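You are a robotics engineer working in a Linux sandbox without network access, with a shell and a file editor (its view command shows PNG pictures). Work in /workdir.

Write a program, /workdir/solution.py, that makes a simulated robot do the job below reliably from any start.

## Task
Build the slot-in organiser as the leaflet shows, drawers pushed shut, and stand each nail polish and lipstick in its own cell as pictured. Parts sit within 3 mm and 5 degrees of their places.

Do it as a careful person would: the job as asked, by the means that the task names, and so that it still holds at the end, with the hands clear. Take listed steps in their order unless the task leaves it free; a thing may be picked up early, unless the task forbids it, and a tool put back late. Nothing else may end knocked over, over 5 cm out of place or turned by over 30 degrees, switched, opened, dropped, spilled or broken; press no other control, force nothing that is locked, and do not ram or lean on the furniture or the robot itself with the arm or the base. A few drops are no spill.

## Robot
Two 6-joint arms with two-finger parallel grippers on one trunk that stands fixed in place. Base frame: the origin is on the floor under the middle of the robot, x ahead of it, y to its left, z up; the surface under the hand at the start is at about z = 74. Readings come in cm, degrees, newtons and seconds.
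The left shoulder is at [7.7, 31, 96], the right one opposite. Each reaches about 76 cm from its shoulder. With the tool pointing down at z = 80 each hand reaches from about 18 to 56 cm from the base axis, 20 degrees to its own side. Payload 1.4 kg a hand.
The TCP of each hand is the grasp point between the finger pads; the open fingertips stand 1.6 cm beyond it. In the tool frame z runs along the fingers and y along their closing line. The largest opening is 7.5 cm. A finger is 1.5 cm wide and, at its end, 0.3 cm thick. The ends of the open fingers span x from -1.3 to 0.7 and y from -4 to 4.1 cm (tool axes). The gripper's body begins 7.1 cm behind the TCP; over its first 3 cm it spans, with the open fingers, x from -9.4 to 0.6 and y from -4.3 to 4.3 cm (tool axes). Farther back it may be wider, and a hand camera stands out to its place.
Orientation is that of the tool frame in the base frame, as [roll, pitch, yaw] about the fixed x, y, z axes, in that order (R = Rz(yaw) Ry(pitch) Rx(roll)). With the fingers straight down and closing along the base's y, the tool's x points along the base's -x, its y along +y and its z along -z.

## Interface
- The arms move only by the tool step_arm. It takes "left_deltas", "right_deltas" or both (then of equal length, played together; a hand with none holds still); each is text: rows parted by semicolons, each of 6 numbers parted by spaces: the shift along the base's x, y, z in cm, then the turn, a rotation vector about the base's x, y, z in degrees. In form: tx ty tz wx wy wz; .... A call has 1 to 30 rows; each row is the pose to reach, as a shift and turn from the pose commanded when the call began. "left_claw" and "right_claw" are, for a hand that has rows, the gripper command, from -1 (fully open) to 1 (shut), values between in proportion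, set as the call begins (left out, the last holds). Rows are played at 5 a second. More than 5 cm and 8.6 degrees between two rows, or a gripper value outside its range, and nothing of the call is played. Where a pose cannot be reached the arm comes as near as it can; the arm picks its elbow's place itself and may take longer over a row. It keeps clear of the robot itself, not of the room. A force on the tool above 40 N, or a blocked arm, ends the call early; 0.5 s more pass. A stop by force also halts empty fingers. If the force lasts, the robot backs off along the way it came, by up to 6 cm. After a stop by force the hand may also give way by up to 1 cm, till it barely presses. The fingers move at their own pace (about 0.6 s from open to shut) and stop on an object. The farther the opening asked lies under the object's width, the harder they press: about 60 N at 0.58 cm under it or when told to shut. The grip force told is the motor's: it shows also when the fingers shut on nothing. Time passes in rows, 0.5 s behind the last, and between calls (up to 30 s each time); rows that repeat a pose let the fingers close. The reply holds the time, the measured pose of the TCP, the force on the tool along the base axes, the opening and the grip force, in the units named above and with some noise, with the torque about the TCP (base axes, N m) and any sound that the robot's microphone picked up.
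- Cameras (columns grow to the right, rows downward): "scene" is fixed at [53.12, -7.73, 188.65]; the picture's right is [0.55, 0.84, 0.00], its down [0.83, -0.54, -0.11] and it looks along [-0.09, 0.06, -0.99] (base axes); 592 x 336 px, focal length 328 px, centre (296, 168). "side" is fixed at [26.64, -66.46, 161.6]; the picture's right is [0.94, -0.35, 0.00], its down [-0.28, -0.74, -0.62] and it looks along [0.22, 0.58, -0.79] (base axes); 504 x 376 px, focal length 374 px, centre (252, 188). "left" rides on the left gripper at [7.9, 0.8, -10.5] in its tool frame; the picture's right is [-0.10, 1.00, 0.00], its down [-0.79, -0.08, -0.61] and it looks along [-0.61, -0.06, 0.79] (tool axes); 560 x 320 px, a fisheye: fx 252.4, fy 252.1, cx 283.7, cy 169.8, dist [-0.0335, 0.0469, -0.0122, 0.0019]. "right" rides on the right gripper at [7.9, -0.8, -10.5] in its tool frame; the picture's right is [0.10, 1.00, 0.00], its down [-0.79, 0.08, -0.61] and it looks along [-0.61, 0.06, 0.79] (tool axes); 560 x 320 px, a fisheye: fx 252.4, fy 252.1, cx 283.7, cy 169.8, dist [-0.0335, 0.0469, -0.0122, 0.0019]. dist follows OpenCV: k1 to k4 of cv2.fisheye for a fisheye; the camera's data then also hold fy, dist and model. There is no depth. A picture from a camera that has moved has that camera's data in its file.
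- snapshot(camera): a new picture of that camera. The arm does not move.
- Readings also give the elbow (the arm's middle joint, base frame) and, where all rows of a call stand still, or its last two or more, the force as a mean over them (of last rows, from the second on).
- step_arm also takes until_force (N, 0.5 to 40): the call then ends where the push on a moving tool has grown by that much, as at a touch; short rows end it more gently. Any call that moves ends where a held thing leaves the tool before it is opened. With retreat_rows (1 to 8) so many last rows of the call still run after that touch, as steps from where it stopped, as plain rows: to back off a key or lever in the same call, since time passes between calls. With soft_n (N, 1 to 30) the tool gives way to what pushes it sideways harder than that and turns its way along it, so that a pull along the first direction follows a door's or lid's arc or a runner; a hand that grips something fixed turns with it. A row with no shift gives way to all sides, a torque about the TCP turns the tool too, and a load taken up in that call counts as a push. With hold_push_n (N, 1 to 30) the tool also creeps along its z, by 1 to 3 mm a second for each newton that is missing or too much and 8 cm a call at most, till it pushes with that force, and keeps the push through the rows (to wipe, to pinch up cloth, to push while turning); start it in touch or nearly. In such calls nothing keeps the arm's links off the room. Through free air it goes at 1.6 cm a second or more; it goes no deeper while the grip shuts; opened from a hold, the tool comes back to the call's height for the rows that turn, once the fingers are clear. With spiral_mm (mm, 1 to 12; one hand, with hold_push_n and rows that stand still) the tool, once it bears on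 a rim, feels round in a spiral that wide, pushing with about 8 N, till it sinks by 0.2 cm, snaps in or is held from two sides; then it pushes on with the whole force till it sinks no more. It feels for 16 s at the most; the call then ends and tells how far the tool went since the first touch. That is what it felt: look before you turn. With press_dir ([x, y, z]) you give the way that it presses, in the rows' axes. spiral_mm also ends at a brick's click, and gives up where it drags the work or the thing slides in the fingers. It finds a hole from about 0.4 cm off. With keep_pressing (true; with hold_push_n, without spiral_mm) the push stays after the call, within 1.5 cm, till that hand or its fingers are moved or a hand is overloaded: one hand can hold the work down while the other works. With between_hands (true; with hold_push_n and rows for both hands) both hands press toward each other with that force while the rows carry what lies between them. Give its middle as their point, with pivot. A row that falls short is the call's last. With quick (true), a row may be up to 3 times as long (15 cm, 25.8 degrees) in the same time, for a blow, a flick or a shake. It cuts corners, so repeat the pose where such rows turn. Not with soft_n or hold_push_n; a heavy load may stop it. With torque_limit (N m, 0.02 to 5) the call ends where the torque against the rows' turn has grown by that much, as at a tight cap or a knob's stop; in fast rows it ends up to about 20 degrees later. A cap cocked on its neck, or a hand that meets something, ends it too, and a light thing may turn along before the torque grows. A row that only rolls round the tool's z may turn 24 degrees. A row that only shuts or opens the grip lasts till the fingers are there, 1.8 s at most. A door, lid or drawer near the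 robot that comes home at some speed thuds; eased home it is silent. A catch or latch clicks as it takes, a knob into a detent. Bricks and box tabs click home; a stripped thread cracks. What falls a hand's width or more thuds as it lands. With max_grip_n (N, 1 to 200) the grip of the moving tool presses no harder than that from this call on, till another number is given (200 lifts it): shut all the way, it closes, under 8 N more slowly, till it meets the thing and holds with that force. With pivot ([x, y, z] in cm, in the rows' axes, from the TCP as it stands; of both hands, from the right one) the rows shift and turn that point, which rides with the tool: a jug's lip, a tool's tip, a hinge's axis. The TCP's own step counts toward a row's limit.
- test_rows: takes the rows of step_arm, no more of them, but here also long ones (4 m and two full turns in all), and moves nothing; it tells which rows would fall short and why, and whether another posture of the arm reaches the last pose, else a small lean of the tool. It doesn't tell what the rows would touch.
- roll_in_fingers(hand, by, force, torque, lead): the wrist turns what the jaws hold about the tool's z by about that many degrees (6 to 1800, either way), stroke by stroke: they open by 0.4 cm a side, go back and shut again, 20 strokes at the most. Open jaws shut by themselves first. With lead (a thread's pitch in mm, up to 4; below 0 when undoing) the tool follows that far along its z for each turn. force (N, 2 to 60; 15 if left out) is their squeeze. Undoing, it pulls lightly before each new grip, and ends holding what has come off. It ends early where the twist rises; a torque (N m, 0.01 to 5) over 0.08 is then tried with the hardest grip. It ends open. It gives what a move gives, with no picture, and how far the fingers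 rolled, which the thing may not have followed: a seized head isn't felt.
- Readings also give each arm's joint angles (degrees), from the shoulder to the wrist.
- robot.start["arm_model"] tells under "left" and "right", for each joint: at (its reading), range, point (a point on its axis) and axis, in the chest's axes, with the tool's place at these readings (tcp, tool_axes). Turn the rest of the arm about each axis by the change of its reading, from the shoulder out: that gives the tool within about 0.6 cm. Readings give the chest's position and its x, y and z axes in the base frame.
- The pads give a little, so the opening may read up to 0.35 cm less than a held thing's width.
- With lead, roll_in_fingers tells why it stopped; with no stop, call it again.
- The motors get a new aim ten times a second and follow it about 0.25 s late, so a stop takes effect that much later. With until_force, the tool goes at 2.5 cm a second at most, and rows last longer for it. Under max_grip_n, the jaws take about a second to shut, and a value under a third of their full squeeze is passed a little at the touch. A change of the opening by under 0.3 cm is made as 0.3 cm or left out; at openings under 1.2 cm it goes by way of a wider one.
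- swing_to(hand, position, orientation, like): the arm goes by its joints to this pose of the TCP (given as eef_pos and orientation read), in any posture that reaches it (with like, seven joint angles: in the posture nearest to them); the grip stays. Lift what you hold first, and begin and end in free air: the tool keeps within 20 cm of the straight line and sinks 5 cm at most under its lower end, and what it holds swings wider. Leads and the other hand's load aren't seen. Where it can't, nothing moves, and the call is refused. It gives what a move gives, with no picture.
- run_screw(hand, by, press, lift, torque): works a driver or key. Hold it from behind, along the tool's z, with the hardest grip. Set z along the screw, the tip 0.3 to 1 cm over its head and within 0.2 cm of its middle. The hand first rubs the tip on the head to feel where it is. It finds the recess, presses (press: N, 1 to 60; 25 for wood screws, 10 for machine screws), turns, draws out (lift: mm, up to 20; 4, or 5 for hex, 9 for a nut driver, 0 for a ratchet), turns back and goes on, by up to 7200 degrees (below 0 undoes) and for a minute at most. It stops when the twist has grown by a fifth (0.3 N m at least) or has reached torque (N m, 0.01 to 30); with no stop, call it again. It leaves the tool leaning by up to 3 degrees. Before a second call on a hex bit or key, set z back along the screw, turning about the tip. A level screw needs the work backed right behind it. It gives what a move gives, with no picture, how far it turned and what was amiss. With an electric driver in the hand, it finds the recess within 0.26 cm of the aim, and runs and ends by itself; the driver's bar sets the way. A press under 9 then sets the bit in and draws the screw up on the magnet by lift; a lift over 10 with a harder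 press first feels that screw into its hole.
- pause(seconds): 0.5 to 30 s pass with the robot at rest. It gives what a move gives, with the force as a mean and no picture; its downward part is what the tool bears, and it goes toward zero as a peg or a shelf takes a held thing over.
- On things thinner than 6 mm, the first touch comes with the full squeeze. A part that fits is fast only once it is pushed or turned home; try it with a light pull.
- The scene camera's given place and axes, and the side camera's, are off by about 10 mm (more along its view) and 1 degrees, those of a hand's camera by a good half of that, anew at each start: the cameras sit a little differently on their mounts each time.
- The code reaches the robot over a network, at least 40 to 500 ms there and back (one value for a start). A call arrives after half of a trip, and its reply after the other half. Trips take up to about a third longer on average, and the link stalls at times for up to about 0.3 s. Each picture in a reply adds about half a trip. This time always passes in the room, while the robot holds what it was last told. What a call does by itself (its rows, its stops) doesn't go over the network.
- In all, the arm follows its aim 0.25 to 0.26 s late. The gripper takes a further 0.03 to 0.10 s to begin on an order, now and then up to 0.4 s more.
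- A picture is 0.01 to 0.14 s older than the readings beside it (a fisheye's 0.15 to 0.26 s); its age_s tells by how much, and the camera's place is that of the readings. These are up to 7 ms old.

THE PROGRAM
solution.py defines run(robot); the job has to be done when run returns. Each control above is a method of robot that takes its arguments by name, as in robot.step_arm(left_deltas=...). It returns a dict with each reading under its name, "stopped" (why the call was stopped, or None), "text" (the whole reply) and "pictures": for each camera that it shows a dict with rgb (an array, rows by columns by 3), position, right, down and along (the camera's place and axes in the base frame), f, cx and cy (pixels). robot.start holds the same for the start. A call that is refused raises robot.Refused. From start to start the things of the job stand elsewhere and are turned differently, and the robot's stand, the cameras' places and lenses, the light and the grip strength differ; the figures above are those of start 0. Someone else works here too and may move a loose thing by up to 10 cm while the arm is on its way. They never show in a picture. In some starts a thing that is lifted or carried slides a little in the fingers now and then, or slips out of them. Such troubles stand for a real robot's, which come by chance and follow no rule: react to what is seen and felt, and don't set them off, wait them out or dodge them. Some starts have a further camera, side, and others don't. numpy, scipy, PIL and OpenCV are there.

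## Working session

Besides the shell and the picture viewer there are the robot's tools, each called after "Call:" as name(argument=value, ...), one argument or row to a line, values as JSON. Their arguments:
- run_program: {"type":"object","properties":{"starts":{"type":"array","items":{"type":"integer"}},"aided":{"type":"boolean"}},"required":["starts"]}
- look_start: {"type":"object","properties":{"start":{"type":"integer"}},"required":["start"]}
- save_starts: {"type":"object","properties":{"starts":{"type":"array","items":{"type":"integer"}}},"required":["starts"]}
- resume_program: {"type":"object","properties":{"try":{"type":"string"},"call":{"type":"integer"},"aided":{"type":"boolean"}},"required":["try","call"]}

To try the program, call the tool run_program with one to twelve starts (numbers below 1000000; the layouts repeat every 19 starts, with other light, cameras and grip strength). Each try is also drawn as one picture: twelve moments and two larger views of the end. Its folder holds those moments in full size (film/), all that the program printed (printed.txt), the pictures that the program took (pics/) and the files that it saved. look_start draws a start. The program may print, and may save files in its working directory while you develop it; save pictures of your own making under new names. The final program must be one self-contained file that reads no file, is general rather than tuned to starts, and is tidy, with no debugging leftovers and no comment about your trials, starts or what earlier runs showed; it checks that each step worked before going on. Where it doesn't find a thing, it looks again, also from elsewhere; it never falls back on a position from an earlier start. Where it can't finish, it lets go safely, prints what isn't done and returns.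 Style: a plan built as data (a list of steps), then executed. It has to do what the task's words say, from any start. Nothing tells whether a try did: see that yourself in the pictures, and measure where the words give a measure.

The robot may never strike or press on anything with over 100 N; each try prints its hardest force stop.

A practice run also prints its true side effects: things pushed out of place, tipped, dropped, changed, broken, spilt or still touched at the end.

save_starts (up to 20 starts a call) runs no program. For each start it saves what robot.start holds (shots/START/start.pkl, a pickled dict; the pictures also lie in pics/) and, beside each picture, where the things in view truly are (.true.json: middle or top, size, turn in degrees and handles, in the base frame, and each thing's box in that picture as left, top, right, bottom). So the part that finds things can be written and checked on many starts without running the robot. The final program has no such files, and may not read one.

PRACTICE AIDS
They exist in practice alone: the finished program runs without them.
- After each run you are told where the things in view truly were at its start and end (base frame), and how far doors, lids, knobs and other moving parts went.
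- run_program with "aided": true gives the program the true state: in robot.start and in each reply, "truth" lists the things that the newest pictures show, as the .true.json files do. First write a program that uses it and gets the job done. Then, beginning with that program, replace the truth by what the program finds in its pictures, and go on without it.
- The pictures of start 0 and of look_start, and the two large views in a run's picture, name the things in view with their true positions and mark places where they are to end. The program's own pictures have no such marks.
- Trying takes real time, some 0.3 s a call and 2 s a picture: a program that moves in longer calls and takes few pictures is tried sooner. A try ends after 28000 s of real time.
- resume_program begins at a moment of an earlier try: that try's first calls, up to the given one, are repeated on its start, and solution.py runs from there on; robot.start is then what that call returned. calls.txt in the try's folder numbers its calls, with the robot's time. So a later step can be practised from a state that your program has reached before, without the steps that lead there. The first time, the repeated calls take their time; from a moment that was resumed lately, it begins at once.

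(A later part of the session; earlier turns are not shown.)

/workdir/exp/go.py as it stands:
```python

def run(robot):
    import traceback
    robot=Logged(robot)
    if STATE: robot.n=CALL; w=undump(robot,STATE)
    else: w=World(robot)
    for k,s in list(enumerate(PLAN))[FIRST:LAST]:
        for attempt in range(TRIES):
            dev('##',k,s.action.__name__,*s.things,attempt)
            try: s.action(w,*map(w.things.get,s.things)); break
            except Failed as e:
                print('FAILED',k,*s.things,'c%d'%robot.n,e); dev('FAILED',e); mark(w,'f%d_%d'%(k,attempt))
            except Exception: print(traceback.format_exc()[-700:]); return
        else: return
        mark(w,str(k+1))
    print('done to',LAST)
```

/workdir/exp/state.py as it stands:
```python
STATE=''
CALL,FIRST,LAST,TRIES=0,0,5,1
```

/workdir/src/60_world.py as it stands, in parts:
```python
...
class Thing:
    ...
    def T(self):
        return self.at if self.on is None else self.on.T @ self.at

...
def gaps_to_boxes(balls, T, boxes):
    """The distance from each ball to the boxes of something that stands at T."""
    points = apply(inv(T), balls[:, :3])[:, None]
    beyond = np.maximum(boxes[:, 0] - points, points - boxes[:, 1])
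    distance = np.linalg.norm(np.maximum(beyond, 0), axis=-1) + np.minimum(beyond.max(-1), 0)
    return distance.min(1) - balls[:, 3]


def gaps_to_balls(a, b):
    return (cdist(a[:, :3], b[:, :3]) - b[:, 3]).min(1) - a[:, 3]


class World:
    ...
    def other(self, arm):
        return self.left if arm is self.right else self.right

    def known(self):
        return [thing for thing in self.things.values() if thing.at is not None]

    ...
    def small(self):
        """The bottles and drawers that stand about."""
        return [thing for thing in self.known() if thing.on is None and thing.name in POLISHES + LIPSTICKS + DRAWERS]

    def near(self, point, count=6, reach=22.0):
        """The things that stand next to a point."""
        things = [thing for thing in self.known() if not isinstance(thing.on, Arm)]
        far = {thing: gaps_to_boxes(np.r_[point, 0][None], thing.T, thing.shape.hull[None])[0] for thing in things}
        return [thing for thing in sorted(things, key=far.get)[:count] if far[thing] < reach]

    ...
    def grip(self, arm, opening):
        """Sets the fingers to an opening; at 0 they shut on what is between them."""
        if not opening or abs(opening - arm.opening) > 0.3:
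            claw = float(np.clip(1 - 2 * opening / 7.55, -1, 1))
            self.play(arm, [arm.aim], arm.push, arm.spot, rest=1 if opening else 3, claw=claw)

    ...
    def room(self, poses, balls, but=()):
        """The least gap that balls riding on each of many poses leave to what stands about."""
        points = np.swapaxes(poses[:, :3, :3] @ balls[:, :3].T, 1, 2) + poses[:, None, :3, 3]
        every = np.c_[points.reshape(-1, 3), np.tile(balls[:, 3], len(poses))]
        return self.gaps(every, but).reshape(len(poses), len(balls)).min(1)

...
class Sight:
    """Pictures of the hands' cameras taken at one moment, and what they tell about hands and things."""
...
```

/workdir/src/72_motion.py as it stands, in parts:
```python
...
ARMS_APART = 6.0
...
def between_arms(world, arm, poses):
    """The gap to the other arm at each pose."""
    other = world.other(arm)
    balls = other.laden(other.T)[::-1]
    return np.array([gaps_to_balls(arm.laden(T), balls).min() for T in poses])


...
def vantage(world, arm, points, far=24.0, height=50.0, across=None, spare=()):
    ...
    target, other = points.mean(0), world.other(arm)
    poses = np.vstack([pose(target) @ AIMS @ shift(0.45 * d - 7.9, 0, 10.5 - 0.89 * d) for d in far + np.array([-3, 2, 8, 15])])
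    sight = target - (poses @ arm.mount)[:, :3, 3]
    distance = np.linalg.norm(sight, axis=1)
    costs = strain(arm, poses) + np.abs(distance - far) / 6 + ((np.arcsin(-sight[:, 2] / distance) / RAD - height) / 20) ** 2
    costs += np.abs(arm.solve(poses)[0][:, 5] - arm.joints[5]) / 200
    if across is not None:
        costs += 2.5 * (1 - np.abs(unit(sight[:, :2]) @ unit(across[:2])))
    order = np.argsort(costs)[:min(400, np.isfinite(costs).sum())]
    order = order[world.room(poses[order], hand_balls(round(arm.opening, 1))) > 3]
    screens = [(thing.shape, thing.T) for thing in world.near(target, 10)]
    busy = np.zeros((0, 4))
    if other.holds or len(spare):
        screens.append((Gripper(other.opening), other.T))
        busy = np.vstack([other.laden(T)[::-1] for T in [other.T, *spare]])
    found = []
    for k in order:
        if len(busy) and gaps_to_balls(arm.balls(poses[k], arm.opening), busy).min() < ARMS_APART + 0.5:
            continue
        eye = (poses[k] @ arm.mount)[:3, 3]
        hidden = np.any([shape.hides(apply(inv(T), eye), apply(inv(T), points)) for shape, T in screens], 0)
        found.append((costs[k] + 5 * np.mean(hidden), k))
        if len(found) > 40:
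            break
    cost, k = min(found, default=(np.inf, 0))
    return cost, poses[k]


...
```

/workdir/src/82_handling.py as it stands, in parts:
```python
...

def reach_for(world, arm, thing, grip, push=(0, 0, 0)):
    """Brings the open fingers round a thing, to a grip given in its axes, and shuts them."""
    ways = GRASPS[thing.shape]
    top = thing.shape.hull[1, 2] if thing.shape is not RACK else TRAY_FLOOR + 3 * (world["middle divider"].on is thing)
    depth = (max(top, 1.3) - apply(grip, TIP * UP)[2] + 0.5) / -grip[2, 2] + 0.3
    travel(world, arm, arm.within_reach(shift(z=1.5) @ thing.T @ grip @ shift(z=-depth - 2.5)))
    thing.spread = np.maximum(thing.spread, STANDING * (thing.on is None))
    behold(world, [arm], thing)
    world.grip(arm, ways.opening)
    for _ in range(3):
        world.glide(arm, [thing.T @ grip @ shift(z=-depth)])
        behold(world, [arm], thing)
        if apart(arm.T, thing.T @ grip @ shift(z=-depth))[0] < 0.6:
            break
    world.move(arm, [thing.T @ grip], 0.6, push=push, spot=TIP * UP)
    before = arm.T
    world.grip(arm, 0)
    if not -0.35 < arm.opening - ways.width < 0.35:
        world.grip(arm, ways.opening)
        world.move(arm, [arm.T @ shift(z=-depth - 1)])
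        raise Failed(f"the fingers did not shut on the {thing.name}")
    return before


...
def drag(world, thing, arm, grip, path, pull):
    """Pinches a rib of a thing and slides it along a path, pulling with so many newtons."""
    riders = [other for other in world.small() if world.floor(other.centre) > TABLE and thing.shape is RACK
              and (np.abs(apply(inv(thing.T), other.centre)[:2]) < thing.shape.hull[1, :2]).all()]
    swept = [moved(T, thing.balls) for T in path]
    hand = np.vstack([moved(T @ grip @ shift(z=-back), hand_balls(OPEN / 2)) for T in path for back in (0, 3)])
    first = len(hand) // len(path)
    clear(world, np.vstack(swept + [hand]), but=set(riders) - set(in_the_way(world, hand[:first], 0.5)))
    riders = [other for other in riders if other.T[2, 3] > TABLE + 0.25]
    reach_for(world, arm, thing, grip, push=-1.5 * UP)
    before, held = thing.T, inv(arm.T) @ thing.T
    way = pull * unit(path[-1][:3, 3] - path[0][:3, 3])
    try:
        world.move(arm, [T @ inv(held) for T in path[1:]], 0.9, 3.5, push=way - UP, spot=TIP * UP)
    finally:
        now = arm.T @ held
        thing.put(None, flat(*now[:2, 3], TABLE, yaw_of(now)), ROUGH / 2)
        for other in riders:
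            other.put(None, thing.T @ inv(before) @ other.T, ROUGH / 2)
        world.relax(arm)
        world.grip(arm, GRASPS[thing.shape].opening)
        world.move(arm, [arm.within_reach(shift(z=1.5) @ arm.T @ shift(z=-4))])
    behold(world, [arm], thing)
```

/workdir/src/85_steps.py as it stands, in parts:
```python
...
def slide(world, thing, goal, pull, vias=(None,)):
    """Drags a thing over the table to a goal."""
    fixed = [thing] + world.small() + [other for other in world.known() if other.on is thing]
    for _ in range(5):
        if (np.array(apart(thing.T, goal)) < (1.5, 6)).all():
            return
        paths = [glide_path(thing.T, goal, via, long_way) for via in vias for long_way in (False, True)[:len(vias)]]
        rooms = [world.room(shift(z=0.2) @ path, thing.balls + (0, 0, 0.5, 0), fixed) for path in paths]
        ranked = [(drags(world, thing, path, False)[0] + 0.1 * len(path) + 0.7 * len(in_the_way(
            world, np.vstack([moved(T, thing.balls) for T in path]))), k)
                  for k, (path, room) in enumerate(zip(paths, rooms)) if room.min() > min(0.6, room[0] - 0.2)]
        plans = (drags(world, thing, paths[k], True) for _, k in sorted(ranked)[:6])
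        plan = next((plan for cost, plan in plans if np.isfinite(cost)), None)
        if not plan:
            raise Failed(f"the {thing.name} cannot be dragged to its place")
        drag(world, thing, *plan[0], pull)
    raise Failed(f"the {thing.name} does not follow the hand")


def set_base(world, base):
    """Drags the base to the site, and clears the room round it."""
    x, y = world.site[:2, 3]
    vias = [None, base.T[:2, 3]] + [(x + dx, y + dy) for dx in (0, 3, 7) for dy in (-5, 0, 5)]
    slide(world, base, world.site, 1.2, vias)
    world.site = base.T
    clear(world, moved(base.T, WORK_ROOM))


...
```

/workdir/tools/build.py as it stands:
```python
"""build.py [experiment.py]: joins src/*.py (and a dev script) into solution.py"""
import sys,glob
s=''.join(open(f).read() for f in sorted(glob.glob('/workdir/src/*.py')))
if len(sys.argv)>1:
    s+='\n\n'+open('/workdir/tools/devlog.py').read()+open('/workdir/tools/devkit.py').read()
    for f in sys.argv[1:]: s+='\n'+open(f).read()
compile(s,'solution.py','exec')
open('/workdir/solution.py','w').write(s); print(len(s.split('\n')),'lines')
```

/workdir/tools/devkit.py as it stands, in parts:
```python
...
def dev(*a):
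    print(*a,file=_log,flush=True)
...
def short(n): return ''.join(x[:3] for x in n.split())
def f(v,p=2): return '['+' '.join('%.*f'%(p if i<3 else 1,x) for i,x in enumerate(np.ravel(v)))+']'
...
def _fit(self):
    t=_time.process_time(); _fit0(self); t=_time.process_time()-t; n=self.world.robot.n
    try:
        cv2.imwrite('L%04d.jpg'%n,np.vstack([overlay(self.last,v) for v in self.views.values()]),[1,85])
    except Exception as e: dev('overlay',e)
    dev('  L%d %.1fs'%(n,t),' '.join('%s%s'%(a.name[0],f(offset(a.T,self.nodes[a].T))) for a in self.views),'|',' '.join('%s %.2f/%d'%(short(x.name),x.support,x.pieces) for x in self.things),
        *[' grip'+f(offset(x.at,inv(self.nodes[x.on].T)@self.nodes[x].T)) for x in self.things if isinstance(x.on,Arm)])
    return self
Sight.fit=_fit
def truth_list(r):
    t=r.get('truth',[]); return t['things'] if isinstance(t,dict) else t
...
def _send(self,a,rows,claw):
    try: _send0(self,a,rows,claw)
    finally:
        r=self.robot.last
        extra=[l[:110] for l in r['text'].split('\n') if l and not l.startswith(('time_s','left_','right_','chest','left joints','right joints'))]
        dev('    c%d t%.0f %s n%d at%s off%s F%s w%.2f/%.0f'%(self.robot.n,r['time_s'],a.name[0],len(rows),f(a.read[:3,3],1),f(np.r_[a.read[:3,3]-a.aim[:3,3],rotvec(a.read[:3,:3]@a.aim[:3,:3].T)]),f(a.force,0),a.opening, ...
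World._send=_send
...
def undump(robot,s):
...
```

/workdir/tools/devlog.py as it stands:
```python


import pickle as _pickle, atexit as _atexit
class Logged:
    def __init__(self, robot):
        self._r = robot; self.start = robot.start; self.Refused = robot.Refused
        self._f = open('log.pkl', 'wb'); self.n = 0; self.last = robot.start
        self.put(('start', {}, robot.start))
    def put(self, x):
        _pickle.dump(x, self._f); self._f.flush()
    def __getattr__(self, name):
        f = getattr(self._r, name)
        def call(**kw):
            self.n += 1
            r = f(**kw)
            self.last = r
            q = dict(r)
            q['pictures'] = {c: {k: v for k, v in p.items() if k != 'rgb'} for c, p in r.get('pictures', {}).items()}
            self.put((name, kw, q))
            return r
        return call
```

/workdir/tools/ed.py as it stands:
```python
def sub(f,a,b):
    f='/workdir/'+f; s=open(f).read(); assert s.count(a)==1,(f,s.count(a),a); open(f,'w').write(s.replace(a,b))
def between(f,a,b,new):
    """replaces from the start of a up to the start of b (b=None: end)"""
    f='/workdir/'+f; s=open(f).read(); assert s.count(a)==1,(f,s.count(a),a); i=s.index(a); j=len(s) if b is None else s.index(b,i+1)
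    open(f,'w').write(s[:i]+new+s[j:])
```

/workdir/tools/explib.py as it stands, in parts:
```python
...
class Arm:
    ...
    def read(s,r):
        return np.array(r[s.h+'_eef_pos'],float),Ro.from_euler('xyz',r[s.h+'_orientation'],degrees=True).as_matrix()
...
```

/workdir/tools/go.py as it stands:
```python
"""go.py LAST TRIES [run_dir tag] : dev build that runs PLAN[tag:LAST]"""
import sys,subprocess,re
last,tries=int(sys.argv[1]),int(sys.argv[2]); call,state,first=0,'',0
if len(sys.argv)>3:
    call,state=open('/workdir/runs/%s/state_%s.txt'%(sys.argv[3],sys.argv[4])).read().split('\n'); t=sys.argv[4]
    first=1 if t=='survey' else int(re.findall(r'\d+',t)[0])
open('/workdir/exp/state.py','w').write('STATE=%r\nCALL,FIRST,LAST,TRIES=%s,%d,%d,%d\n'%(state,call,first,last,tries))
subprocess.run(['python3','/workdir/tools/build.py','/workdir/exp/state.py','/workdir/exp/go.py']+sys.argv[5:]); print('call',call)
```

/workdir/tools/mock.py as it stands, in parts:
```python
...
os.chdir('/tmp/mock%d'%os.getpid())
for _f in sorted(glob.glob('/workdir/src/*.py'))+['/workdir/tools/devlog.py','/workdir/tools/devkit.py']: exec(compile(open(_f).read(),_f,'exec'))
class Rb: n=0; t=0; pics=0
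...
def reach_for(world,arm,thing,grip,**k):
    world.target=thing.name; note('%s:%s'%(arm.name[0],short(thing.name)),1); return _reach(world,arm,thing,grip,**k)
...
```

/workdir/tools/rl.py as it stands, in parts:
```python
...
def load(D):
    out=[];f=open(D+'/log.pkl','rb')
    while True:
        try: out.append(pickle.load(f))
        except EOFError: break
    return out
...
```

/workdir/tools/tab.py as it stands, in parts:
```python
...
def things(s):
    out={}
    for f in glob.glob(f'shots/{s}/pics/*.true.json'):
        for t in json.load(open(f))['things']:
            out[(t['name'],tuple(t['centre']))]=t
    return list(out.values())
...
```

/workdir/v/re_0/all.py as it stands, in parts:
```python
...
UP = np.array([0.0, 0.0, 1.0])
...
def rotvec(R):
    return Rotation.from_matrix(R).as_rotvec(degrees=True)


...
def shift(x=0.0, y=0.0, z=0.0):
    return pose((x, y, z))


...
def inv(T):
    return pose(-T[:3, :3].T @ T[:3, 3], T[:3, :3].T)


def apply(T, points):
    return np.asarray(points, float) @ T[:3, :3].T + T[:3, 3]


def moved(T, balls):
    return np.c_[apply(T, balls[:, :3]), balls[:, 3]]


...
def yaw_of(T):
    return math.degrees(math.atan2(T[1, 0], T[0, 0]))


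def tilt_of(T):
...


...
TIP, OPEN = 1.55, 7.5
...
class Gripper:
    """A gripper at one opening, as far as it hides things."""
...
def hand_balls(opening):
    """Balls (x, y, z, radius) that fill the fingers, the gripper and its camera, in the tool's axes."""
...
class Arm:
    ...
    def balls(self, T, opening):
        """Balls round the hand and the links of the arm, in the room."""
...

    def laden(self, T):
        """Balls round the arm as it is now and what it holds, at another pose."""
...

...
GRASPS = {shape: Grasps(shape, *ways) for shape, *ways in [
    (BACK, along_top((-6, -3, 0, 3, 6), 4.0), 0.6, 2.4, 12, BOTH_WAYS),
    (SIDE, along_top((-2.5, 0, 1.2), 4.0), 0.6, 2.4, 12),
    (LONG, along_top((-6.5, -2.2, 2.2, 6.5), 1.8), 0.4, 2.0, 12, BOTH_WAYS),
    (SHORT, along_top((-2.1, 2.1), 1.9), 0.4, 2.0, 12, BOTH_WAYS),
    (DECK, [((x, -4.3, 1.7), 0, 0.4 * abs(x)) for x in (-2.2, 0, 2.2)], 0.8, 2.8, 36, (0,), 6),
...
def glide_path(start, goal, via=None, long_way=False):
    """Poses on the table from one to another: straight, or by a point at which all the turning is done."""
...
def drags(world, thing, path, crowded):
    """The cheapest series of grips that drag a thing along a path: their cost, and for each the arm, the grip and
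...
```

View /workdir/runs/013_start0/film.png

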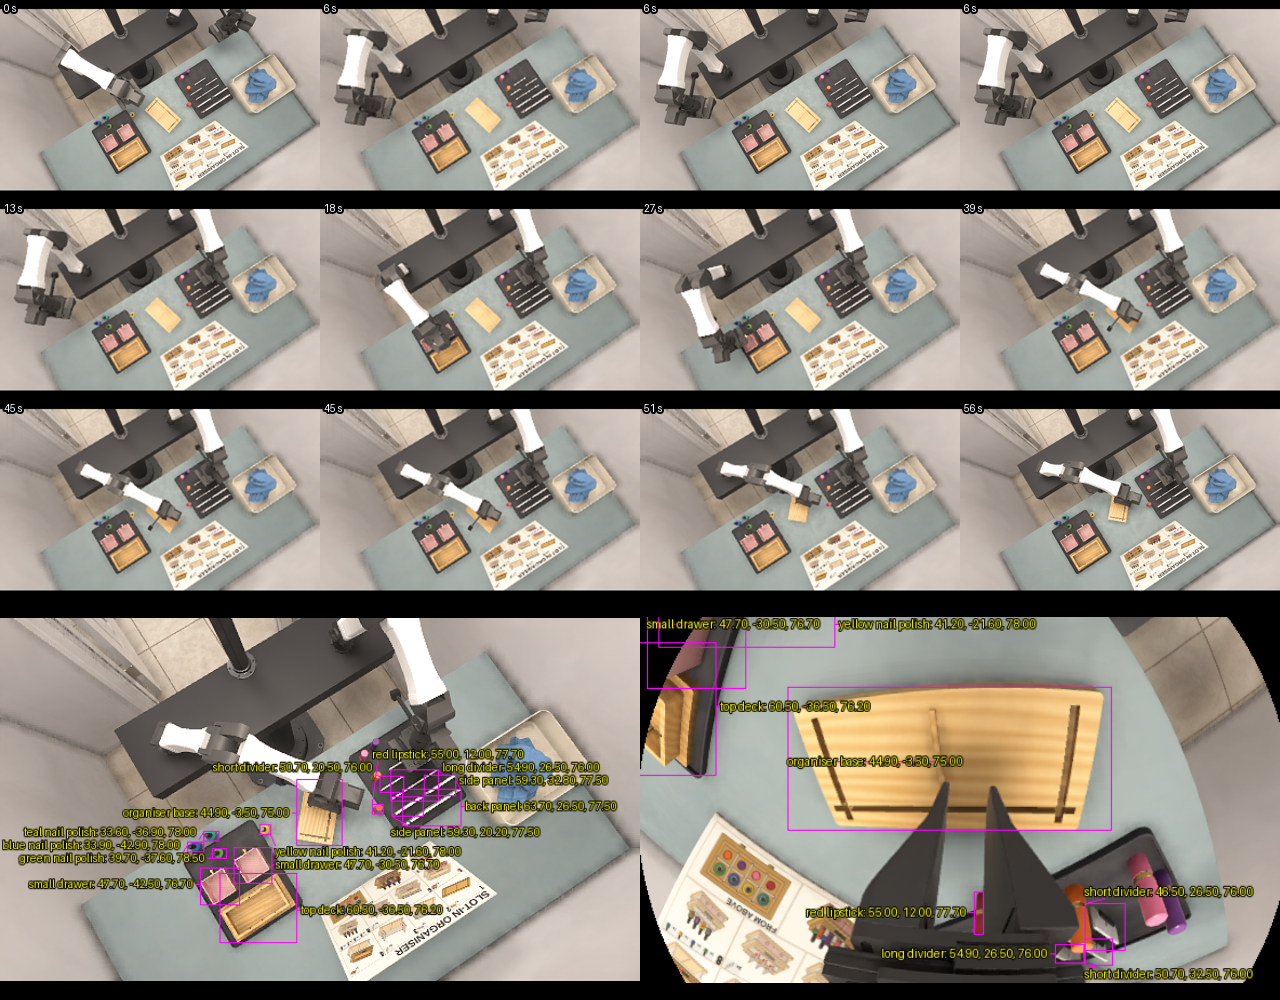

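```bash
cd /workdir && cat > /tmp/q.py <<'E'
import sys; sys.argv=['x']
exec(open('/workdir/tools/mock.py').read())
w=undump(Rb(),open('/workdir/v/mock_fail.txt').read().split('\n')[1])
rack=w['rack']; print(f(rack.T[:3,3]),f(w.rack_home[:3,3]))
fixed=[rack]+w.small()
path=glide_path(rack.T,w.rack_home)
print(w.room(shift(z=0.2)@path,rack.balls+(0,0,.5,0),fixed), drags(w,rack,path,False)[0],drags(w,rack,path,True)[0])
for x in w.known()+w.fixtures:
    if x is not rack: print(x.name, [round(gaps_to_boxes(moved(T,rack.balls),x.T,x.shape.hull[None]).min(),1) for T in path[[0,-1]]],end='; ')
E
python3 /tmp/q.py; python3 - <<'E'
import sys; sys.path.insert(0,'/workdir/tools')
from core import *
L=load('/workdir/runs/013_start0')
for n in (19,20,21): print(L[n][1], L[n][2]['text'][-900:])
E
```

```text
[45.38 26.47 74.00] [51.38 26.45 74.00]
[0.61 0.03 0.03 0.03] 3.031374909405977 3.6038993974419182
tray [np.float64(36.8), np.float64(36.8)]; deck [np.float64(6.1), np.float64(6.1)]; base [np.float64(3.0), np.float64(3.0)]; first drawer [np.float64(5.3), np.float64(5.3)]; second drawer [np.float64(14.0), np.float64(14.0)]; back panel [np.float64(3.6), np.float64(3.6)]; left side [np.float64(4.5), np.float64(4.5)]; right side [np.float64(22.3), np.float64(22.3)]; long divider [np.float64(8.0), np.float64(8.0)]; left divider [np.float64(11.1), np.float64(11.1)]; right divider [np.float64(19.0), np.float64(19.0)]; middle divider [np.float64(15.0), np.float64(15.0)]; teal polish [np.float64(48.6), np.float64(48.6)]; yellow polish [np.float64(33.5), np.float64(33.5)]; blue polish [np.float64(54.5), np.float64(54.6)]; green polish [np.float64(49.0), np.float64(49.0)]; red lipstick [np.float64(5.6), np.float64(5.6)]; pink lipstick [np.float64(-0.8), np.float64(1.9)]; purple lipstick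 [np.float64(-0.8), np.float64(3.9)]; orange lipstick [np.float64(-0.8), np.float64(-0.8)]; fixture [np.float64(10.5), np.float64(4.5)]; fixture [np.float64(0.0), np.float64(0.0)]; {'right_deltas': '-0.1199 0.0552 -0.6284 -0.0319 0.3397 -0.0716;-0.2089 0.0801 -1.2185 -0.0596 0.6667 -0.1440;-0.2940 0.1063 -1.8010 -0.0833 0.9810 -0.2172;-0.2940 0.1063 -1.8010 -0.0833 0.9810 -0.2172;-0.2940 0.1063 -1.8010 -0.0833 0.9810 -0.2172'} time_s: 44.7
left_eef_pos: [43.1, 26.8, 91.5]
left_orientation: [-180.0, 9.8, -179.7]
left_wrist_force: [-0.9, 0.6, 0.5]
left_mean force: [-0.71, 0.11, -0.14]
left_moment: [-0.01, 0.02, 0.01]
left_grip_width: 7.49
left_gripper_force: 0.2
left_joint angles: [4.7, 23.7, 0.0, 89.7, 56.8, 90.8, 4.9]
left_elbow: [18.6, 28.99, 120.2]
right_eef_pos: [51.33, -5.65, 77.53]
right_orientation: [-175.2, 5.4, -77.1]
right_wrist_force: [0.9, 0.5, 4.5]
right_mean force: [1.86, 0.81, 4.16]
right_moment: [0.01, 0.08, 0.0]
right_grip_width: 1.98
right_gripper_force: 0.1
right_joint angles: [31.7, 63.5, 0.0, 54.0, 56.2, 86.4, -70.8]
right_elbow: [27.81, -16.52, 107.8]
right joints allow a turn about the tool's z of: [190.0, -40.0]
chest position: [-0.02, 0.0, 96.0]
chest axes: [[1.0, 0.0, 0.0001], [0.0, 1.0, 0.0], [-0.0001, 0.0, 1.0]]
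{'right_deltas': '0.0000 0.0000 0.0000 0.0000 0.0000 0.0000;0.0000 0.0000 0.0000 0.0000 0.0000 0.0000;0.0000 0.0000 0.0000 0.0000 0.0000 0.0000;0.0000 0.0000 0.0000 0.0000 0.0000 0.0000', 'right_claw': 1.0} time_s: 46.2
left_eef_pos: [43.1, 26.8, 91.5]
left_orientation: [-180.0, 9.8, -179.7]
left_wrist_force: [0.8, 0.3, 0.5]
left_mean force: [-0.53, 0.15, 0.04]
left_moment: [0.02, 0.0, 0.0]
left_grip_width: 7.49
left_gripper_force: 0.1
left_joint angles: [4.7, 23.7, 0.0, 89.7, 56.8, 90.8, 4.9]
left_elbow: [18.6, 28.99, 120.2]
right_eef_pos: [51.43, -5.64, 77.51]
right_orientation: [-174.9, 5.4, -77.2]
right_wrist_force: [-1.7, 0.0, 3.1]
right_mean force: [-0.98, -1.03, 2.57]
right_moment: [0.0, 0.11, -0.05]
right_grip_width: 0.34
right_gripper_force: 60.1
right_joint angles: [31.7, 63.6, 0.0, 53.9, 56.0, 86.6, -70.6]
right_elbow: [27.81, -16.52, 107.8]
right joints allow a turn about the tool's z of: [190.0, -40.0]
chest position: [-0.01, 0.0, 96.0]
chest axes: [[1.0, 0.0, 0.0], [0.0, 1.0, 0.0], [0.0, 0.0, 1.0]]
{'right_deltas': '-0.2245 0.0738 0.2093 -0.0082 0.0810 -1.1382;-0.5352 0.2371 0.5798 0.0045 -0.0402 -3.5627;-1.1280 0.4387 0.6264 -0.0140 0.3166 -7.0083;-1.7287 0.6420 0.6691 -0.0420 0.6687 -10.4565;-2.3799 0.8660 0.6755 -0.0334 0.9817 -13.9072;-2.8920 1.0467 0.6862 -0.0337 1.0119 -17.3883;-3.4026 1.2312 0.6969 -0.0336 1.0422 -20.8690;-3.9112 1.4209 0.7075 -0.0333 1.0727 -24.3490;-4.4196 1.6105 0.7181 -0.0319 1.1031 -27.8284;-4.9247 1.8059 0.7285 -0.0307 1.1340 -31.3072;-5.4284 2.0036 0.7388 -0.0289 1.1651 -34.7854;-5.9320 2.2012 0.7490 -0.0262 1.1963 -38.2631;-6.4298 2.4060 0.7589 -0.0244 1.2282 -41.7400;-6.9277 2.6107 0.7686 -0.0217 1.2604 -45.2164;-7.4236 2.8170 0.7782 -0.0188 1.2929 -48.6921;-7.9146 3.0276 0.7875 -0.0164 1.3260 -52.1671;-8.4057 3.2379 0.7965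 -0.0134 1.3595 -55.6415;-8.8925 3.4510 0.8053 -0.0109 1.3935 -59.1153;-9.3760 3.6659 0.8138 -0.0086 1.4280 -62.5884;-9.8598 3.8805 0.8220 -0.0059 1.4629 -66.0609;-10.3363 4.0981 0.8300 -0.0043 1.4984 -69.5328;-10.8118 4.3159 0.8376 -0.0027 1.5343 -73.0040;-11.2863 4.5337 0.8450 -0.0010 1.5705 -76.4747;-11.7533 4.7532 0.8520 -0.0007 1.6074 -79.9448;-12.2205 4.9723 0.8588 -0.0001 1.6446 -83.4143;-12.6840 5.1915 0.8652 -0.0002 1.6822 -86.8833;-13.1455 5.4081 0.8717 -0.0120 1.7208 -90.3519;-13.6061 5.6253 0.8778 -0.0197 1.7589 -93.8200;-14.0628 5.8396 0.8839 -0.0374 1.7967 -97.2878;-14.5164 6.0539 0.8896 -0.0535 1.8338 -100.7551'} time_s: 51.3
left_eef_pos: [43.1, 26.82, 91.51]
left_orientation: [-180.0, 9.8, -179.7]
left_wrist_force: [-0.7, 0.8, 0.1]
left_moment: [0.03, 0.0, 0.0]
left_grip_width: 7.49
left_gripper_force: 0.1
left_joint angles: [4.7, 23.7, 0.0, 89.7, 56.8, 90.8, 4.9]
left_elbow: [18.6, 28.99, 120.2]
right_eef_pos: [41.28, -1.79, 77.46]
right_orientation: [-176.3, 5.3, -143.6]
right_wrist_force: [0.0, 0.2, 0.1]
right_moment: [0.04, -0.02, 0.0]
right_grip_width: 0.0
right_gripper_force: 46.0
right_joint angles: [39.8, 55.9, 0.0, 68.9, 50.2, 94.0, 3.4]
right_elbow: [24.3, -14.69, 110.8]
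right joints allow a turn about the tool's z of: [110.0, -120.0]
chest position: [-0.01, 0.0, 96.0]
chest axes: [[1.0, 0.0, 0.0], [0.0, 1.0, 0.0], [0.0, 0.0, 1.0]]
stopped in row 21 (right hand): the held thing left the tool; the commanded pose is now the measured one
```

```bash
cd /workdir && python3 - <<'E'
import sys; sys.path.insert(0,'tools')
from ed import *
between('src/72_motion.py','    order = np.argsort(costs)[:min(400','    found = []','''    screens = [(thing.shape, thing.T) for thing in world.near(target, 10)]
    order, busy, hand = np.argsort(costs)[:np.isfinite(costs).sum()], np.zeros((0, 4)), hand_balls(OPEN)
    if other.holds or len(spare):
        screens.append((Gripper(other.opening), other.T))
        busy = np.vstack([other.laden(T) for T in [other.T, *spare]])
        for ball in hand[hand[:, 3] > 2]:
            spots = np.c_[poses[order, :3, :3] @ ball[:3] + poses[order, :3, 3], np.full(len(order), ball[3])]
            order = order[gaps_to_balls(spots, busy) > ARMS_APART + 0.5]
    order = order[:400][world.room(poses[order[:400]], hand) > 3]
''')
sub('src/72_motion.py','gaps_to_balls(arm.balls(poses[k], arm.opening), busy)','gaps_to_balls(arm.balls(poses[k], OPEN), busy)')
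sub('src/72_motion.py','other.laden(other.T)[::-1]\n','other.laden(other.T)\n')
sub('src/85_steps.py','min(0.6, room[0] - 0.2)','min(0.6, room[0] - 0.2, room[-1] - 0.2)')
sub('src/82_handling.py','reach_for(world, arm, thing, grip, push=-1.5 * UP)','reach_for(world, arm, thing, grip, push=-3 * UP)')
sub('src/82_handling.py','push=way - UP, spot','push=way - 3.5 * UP, spot')
sub('src/85_steps.py','slide(world, base, world.site, 1.2, vias)','slide(world, base, world.site, 2.0, vias)')
E
cp runs/012_start0/../013_start0/state_1.txt st/0/s.txt; rmdir st/1; (python3 tools/mock.py st/{0,2,3,4,5}/s.txt > /tmp/m1 &  python3 tools/mock.py st/{6,7,8,9}/s.txt; wait; cat /tmp/m1)
```

```text
6 calls 320 pics 178 t 1084 cpu 36 1:site(42,0|-90) pull 12.0 | 2:r:secdra r:bas l:pinlip r:bas r:oralip | 3:l:redlip l:rac <HAND -0.3@drag>
7 calls 287 pics 154 t 972 cpu 33 1:site(45,-10|-105) pull 15.0 | 3:r:oralip l:rac <HAND -0.4@drag> | 4:l:bacpan <UNREACHABLE -0.2@work_in> | 17:r:teapol alone | 18:r:yelpol alone | 19:r:blupol alone
8 calls 273 pics 156 t 938 cpu 36 1:site(33,-6|-90) pull 0.0 | 2:r:bas r:bas
9 calls 300 pics 162 t 988 cpu 35 1:site(38,4|-90) pull 7.5 | 2:r:secdra r:bas | 3:l:pinlip l:purlip l:rac <HAND -1.4@drag> | 7:r:dec alone | 17:r:teapol alone | 18:r:yelpol alone
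0 calls 280 pics 148 t 917 cpu 33 1:site(38,0|-90) pull 6.0 | 3:l:redlip l:rac <HAND -0.5@drag> | 4:l:bacpan alone | 7:r:dec alone | 17:r:teapol alone | 18:r:yelpol alone | 19:r:blupol alone
2 calls 293 pics 167 t 983 cpu 29 1:site(44,2|-90) pull 12.0 | 3:l:redlip l:oralip l:rac <HAND -0.5@drag>
3 calls 267 pics 153 t 917 cpu 34 1:site(33,-6|-90) pull 0.0
4 calls 292 pics 158 t 970 cpu 31 1:site(42,0|-90) pull 13.5 | 2:r:secdra l:bas | 3:l:oralip l:rac <HAND -1.9@drag> | 17:r:teapol alone | 18:r:yelpol alone | 19:r:blupol alone
5 calls 302 pics 167 t 1013 cpu 37 1:site(38,-2|-90) pull 6.0 | 2:r:bas r:bas | 3:l:purlip l:rac <HAND -0.3@drag> | 7:r:dec alone | 8:r:firdra r:firdra
```

```bash
cd /workdir && python3 - <<'E'
import sys; sys.path.insert(0,'tools')
from ed import *
sub('tools/devkit.py',"""    return self
Sight.fit=_fit""","""    tr=truth_list(self.world.robot.last); out=[]
    for x in self.things[:2]:
        c=apply(self.nodes[x].T,x.middle); key=x.name.split()[-1].replace('side','side panel') if 'back' not in x.name else 'back'
        cand=[t for t in tr if key in t['name'] and 'centre' in t]
        if cand:
            t=min(cand,key=lambda t:np.linalg.norm(c-t['centre'])); T=self.nodes[x].T
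            out.append('%s err%s yaw %.1f/%.0f tilt %.1f/%s'%(short(x.name),f(c-t['centre']),yaw_of(T),t.get('yaw',0),tilt_of(T),t.get('tilt')))
    if out: dev('     truth',' '.join(out))
    return self
Sight.fit=_fit
_work0=work_in
def work_in(world,arm,seat,turned,stroke):
    x=arm.holds
    try: _work0(world,arm,seat,turned,stroke)
    finally:
        P=inv(seat)@x.T@inv(turned); dev('   stroke spot',f(apply(P,stroke.spot)-stroke.spot),'want',f(apply(stroke.at,stroke.spot)-stroke.spot),'rot',f(rotvec(P[:3,:3]),1),'want',f(rotvec(stroke.at[:3,:3]),1))""")
sub('tools/devkit.py',"' '.join('%s %.2f/%d'%(short(x.name),x.support,x.pieces) for x in self.things)","' '.join('%s %.2f/%d'%(short(x.name),x.support,x.pieces) for x in self.things if x.pieces>3)")
sub('tools/devkit.py',"r['stopped'] or '',*extra)","*extra)")
E
python3 tools/go.py 5 1
```

```text
2343 lines
call 0
```

Call:
run_program(
  starts=[0],
  aided=true,
)

```text
start 0: the program ran to its end; ended at 56 s after 24 calls; force stops 0; side effects: none; picture: runs/014_start0/film.png
truly, at the start (base frame, cm): organiser base middle [51.7, -5.2, 75.0], turned 14.0 degrees; back panel middle [63.7, 26.5, 77.5], turned -90.0 degrees; side panel middle [59.3, 32.8, 77.5], turned -90.0 degrees; side panel middle [59.3, 20.2, 77.5], turned -90.0 degrees; small drawer middle [47.7, -30.5, 76.7], turned -90.0 degrees; small drawer middle [47.7, -42.5, 76.7], turned -90.0 degrees; top deck middle [60.5, -36.5, 76.2], turned -90.0 degrees; long divider middle [54.9, 26.5, 76.0], turned -90.0 degrees; short divider middle [50.7, 32.5, 76.0], turned -90.0 degrees; short divider middle [50.7, 20.5, 76.0], turned -90.0 degrees; short divider middle [46.5, 26.5, 76.0], turned -90.0 degrees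; teal nail polish middle [33.6, -36.9, 78.0], turned 130.0 degrees; yellow nail polish middle [41.2, -21.6, 78.0], turned -24.0 degrees; blue nail polish middle [33.9, -42.9, 78.0], turned -93.0 degrees; green nail polish middle [39.7, -37.6, 78.5], turned -81.0 degrees; red lipstick middle [55.0, 12.0, 77.7], turned 39.0 degrees
truly, at the end (base frame, cm): organiser base middle [46.2, -3.8, 75.0], turned -34.0 degrees; back panel middle [63.7, 26.5, 77.5], turned -90.0 degrees; side panel middle [59.3, 32.8, 77.5], turned -90.0 degrees; side panel middle [59.3, 20.2, 77.5], turned -90.0 degrees; small drawer middle [47.7, -30.5, 76.7], turned -90.0 degrees; small drawer middle [47.7, -42.5, 76.7], turned -90.0 degrees; top deck middle [60.5, -36.5, 76.2], turned -90.0 degrees; long divider middle [54.9, 26.5, 76.0], turned -90.0 degrees; short divider middle [50.7, 32.5, 76.0], turned -90.0 degrees; short divider middle [50.7, 20.5, 76.0], turned -90.0 degrees; short divider middle [46.5, 26.5, 76.0], turned -90.0 degrees; teal nail polish middle [33.6, -36.9, 78.0], turned 130.0 degrees; yellow nail polish middle [41.2, -21.6, 78.0], turned -24.0 degrees; blue nail polish middle [33.9, -42.9, 78.0], turned -93.0 degrees; green nail polish middle [39.7, -37.6, 78.5], turned -81.0 degrees; red lipstick middle [55.0, 12.0, 77.7], turned 39.0 degrees
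FAILED 2 base c24 stopped in row 19 (right hand): the held thing left the tool; the commanded pose is now the measured one
```

```bash
cd /workdir && sed -n '/## 1/,$p' runs/014_start0/dev.txt; cat exp/e2.py; grep -n "rib\|base" exp/e1.py | head -20; for r in 008_start0 009_start0 010_start0; do echo $r; grep -i "left the tool" runs/$r/calls.txt | head -3; grep -c . runs/$r/calls.txt; done; ls runs/014_start0/pics runs/014_start0/film
```

```text
## 1 choose_site 0
== 2 call 13 cpu 10
## 2 set_base base 0
    c14 t39 r n19 at[51.6 -6.1 82.5] off[-0.17 0.06 0.10 -0.2 0.1 0.3] F[-0 -2 -0] w7.49/0
  L15 0.3s r[0.35 -0.13 0.21 0.1 0.3 -0.2] | bas 0.92/401 redlip 0.80/12 yelpol 0.52/11 rac 1.00/16
     truth bas err[-0.65 0.07 -0.00] yaw 14.3/14 tilt 0.0/0 redlip err[-0.62 0.35 -0.00] yaw 0.0/39 tilt 0.0/0
    c16 t41 r n2 at[51.5 -6.2 82.0] off[-0.28 -0.02 -0.33 -0.4 0.4 0.2] F[-0 -0 0] w1.98/0
    c17 t43 r n9 at[51.5 -5.8 78.6] off[0.09 -0.03 0.01 0.0 0.0 0.2] F[0 0 0] w1.98/0
  L18 0.2s r[0.04 0.02 -0.02 0.0 0.1 -0.0] | bas 0.91/439 rac 1.00/11
     truth bas err[-0.65 0.10 -0.00] yaw 14.3/14 tilt 0.0/0 redlip err[-0.82 0.34 -0.00] yaw -0.0/39 tilt 0.0/0
    c19 t45 r n5 at[51.2 -5.7 77.5] off[-0.36 -0.21 0.07 -0.4 0.7 -0.1] F[-1 -2 3] w1.98/0
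    c20 t47 r n4 at[51.4 -5.6 77.5] off[-0.17 -0.11 0.11 -0.2 0.2 -0.2] F[-1 -1 4] w0.34/60
    c21 t51 r n30 at[42.3 -2.1 77.4] off[0.00 0.00 0.00 0.0 0.0 0.0] F[2 -1 3] w0.00/46 stopped in row 19 (right hand): the held thing left the tool; the commanded pose is now the measured one
    c22 t52 r n3 at[42.4 -2.2 77.5] off[0.11 -0.18 0.03 -0.4 -0.2 -0.0] F[-1 -0 0] w0.00/46
    c23 t53 r n2 at[42.6 -2.3 77.5] off[0.31 -0.26 0.11 -0.6 -0.7 0.0] F[1 -1 2] w2.01/0
    c24 t56 r n10 at[42.2 -2.4 82.9] off[-0.01 -0.12 -0.11 -0.2 -0.1 0.2] F[1 0 0] w2.01/0
FAILED stopped in row 19 (right hand): the held thing left the tool; the commanded pose is now the measured one
== f2_0 call 24 cpu 13
def run(robot):
    robot=Logged(robot); w=World(robot); L,R=w.arms
    for a,p,yaw,lean in ((R,(36,-13,74),30,0),(L,(40,5,74),-90,-20),(L,(36,46,74),20,0)):
        w.grip(a,0,200,3)
        G=pose(p)@turn(z=yaw)@turn(y=lean)@DOWN@shift(z=-TIP)
        print('slack',a.slack(G),a.slack(shift(z=12)@G),a.slack(shift(z=-3)@G))
        w.move(a,a.swung(a.T,a.outward(shift(z=14)@G,20)),3,7,3)
        w.move(a,[shift(z=2)@G],2)
        for z in (1,.5,0,-.5,-1,-1.5,-2,-3):
            if not w.move(a,[shift(z=z)@G],.3,rest=3): return
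        H=shift(z=-3)@G
        for D in (shift(x=.8),shift(x=-.8),shift(y=.8),shift(y=-.8),about(p,(4,0,0)),about(p,(-4,0,0)),about(p,(0,4,0)),about(p,(0,-4,0)),np.eye(4)):
            if not w.move(a,[D@H],.3,2,rest=3): return
        for z in (-2,-1,0,1,2):
            w.move(a,[shift(z=z)@G],.3,rest=3)
        w.move(a,[a.outward(shift(z=14)@G,20)],3,7,3)
        if a is R: w.move(a,a.swung(a.T,pose((30,-35,98))@DOWN),3,7,3)
17:    base=w.things['organiser base']; back=w.things['back panel']
35:    # the base
36:    p,y,l,s=best(R,base.T,[(0,0,1.65),(0,-3,1.65),(0,2,1.65)],(90,-90),range(-40,41,5),range(-30,31,2),wl=.1); print('grasp',p,y,l,s)
38:    go(w,R,backed(R,base.T@g,4,5)); tell(w,'base'); from_t=[t for t in truth_list(robot.last) if 'base' in t['name']]
39:    if from_t: base.at=truthT(from_t[0])
40:    w.look([R],[base]).adopt(); w.grip(R,1.6)
41:    w.move(R,[shift(z=1.2)@base.T@g]); w.look([R],[base]).adopt(); print('off',offset(base.T@g,R.T))
42:    A=w.nudged(R,shift(z=-.2)@base.T@g); w.play({R:paced(R.aim,[A],.3,2)+[A]*2}); w.look([R],[base]).adopt(); print('off',offset(base.T@g,R.T))
43:    w.grip(R,0,200,3); w.look([R],[base]).adopt(); print('off',offset(base.T@g,R.T)); tell(w,'base')
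44:    c=base.T[:3,3]; goal=shift(-7,-2,0)@about(c,(0,0,-40))@base.T
45:    w.move(R,[goal@g],1,3); base.at=R.T@inv(g); base.spread[:]=[.6,.6,.3,1,1,4]; w.look([R],[base]).adopt(); print('base off',offset(goal,base.T)); tell(w,'base')
46:    w.move(R,[shift(z=2)@R.T],.5); tell(w,'base'); w.picture('right')
47:    w.move(R,[shift(z=-2)@R.T],.5); w.grip(R,2); tell(w,'base','back')
008_start0
182
009_start0
55
010_start0
79
runs/014_start0/film:
00_0s.png
01_6s.png
02_6s.png
03_6s.png
04_13s.png
05_18s.png
06_28s.png
07_39s.png
08_45s.png
09_45s.png
10_51s.png
11_56s.png

runs/014_start0/pics:
000_left.json
000_left.png
000_right.json
000_right.png
000_scene.json
000_scene.png
000_side.json
000_side.png
004_scene.json
004_scene.png
007_left.json
007_left.png
010_right.json
010_right.png
012_right.json
012_right.png
015_right.json
015_right.png
017_right.json
017_right.png
020_right.json
020_right.png
023_right.json
023_right.png
```

```bash
cd /workdir && python3 - <<'E'
import sys; sys.path.insert(0,'tools')
from ed import *
sub('src/82_handling.py','''def reach_for(world, arm, thing, grip, push=(0, 0, 0)):''','''def reach_for(world, arm, thing, grip, push=(0, 0, 0), shut=0.0):''')
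sub('src/82_handling.py','''    before = arm.T
    world.grip(arm, 0)''','''    before = arm.T
    world.grip(arm, shut)''')
sub('src/82_handling.py','push=-3 * UP)','push=-3 * UP, shut=GRASPS[thing.shape].width - 0.22)')
sub('src/60_world.py','rest=1 if opening else 3','rest=1 if opening > arm.opening else 3')
E
python3 tools/go.py 5 1 014_start0 2
```

```text
2343 lines
call 13
```

Call:
resume_program(
  try="014_start0",
  call=13,
  aided=true,
)

```text
start 0: the program ran to its end; ended at 195 s after 83 calls; force stops 0; side effects: org back is still touched; picture: runs/015_start0/film.png
truly, at the start (base frame, cm): organiser base middle [51.7, -5.2, 75.0], turned 14.0 degrees; back panel middle [63.7, 26.5, 77.5], turned -90.0 degrees; side panel middle [59.3, 32.8, 77.5], turned -90.0 degrees; side panel middle [59.3, 20.2, 77.5], turned -90.0 degrees; small drawer middle [47.7, -30.5, 76.7], turned -90.0 degrees; small drawer middle [47.7, -42.5, 76.7], turned -90.0 degrees; top deck middle [60.5, -36.5, 76.2], turned -90.0 degrees; long divider middle [54.9, 26.5, 76.0], turned -90.0 degrees; short divider middle [50.7, 32.5, 76.0], turned -90.0 degrees; short divider middle [50.7, 20.5, 76.0], turned -90.0 degrees; short divider middle [46.5, 26.5, 76.0], turned -90.0 degrees; teal nail polish middle [33.6, -36.9, 78.0], turned 130.0 degrees; yellow nail polish middle [41.2, -21.6, 78.0], turned -24.0 degrees; blue nail polish middle [33.9, -42.9, 78.0], turned -93.0 degrees; green nail polish middle [39.7, -37.6, 78.5], turned -81.0 degrees; red lipstick middle [55.0, 12.0, 77.7], turned 39.0 degrees
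truly, at the end (base frame, cm): organiser base middle [38.6, -0.4, 75.0], turned -87.0 degrees; back panel middle [42.3, -0.2, 77.8], turned 93.0 degrees; side panel middle [54.8, 32.8, 77.5], turned -90.0 degrees; side panel middle [54.8, 20.2, 77.5], turned -90.0 degrees; small drawer middle [47.7, -30.5, 76.7], turned -90.0 degrees; small drawer middle [47.7, -42.5, 76.7], turned -90.0 degrees; top deck middle [60.5, -36.5, 76.2], turned -90.0 degrees; long divider middle [50.8, 26.5, 76.0], turned -90.0 degrees; short divider middle [46.6, 32.4, 76.0], turned -90.0 degrees; short divider middle [46.6, 20.5, 76.0], turned -90.0 degrees; short divider middle [42.4, 26.4, 76.0], turned -90.0 degrees; teal nail polish middle [33.6, -36.9, 78.0], turned 130.0 degrees; yellow nail polish middle [41.2, -21.6, 78.0], turned -24.0 degrees; blue nail polish middle [33.9, -42.9, 78.0], turned -93.0 degrees; green nail polish middle [39.7, -37.6, 78.5], turned -81.0 degrees; red lipstick middle [38.8, 53.3, 77.7], turned -81.0 degrees
^^^^^^^^^^^^^^^^^^^^^^^^^^^^^^^^^^^^^^^^^^^^^^^^^^^^^^
  File "solution.py", line 981, in play
    self._send(arm, rows[first:first + 30], claw)
    ~~~~~~~~~~^^^^^^^^^^^^^^^^^^^^^^^^^^^^^^^^^^^
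  File "solution.py", line 2292, in _send
    try: _send0(self,a,rows,claw)
         ~~~~~~^^^^^^^^^^^^^^^^^^
  File "solution.py", line 988, in _send
    reply = self.robot.step_arm(**arguments)
  File "solution.py", line 2241, in call
    r = f(**kw)
           ~~~~~~~~~~~~^^
Refused: row 4 steps farther than a row can; nothing moved
```

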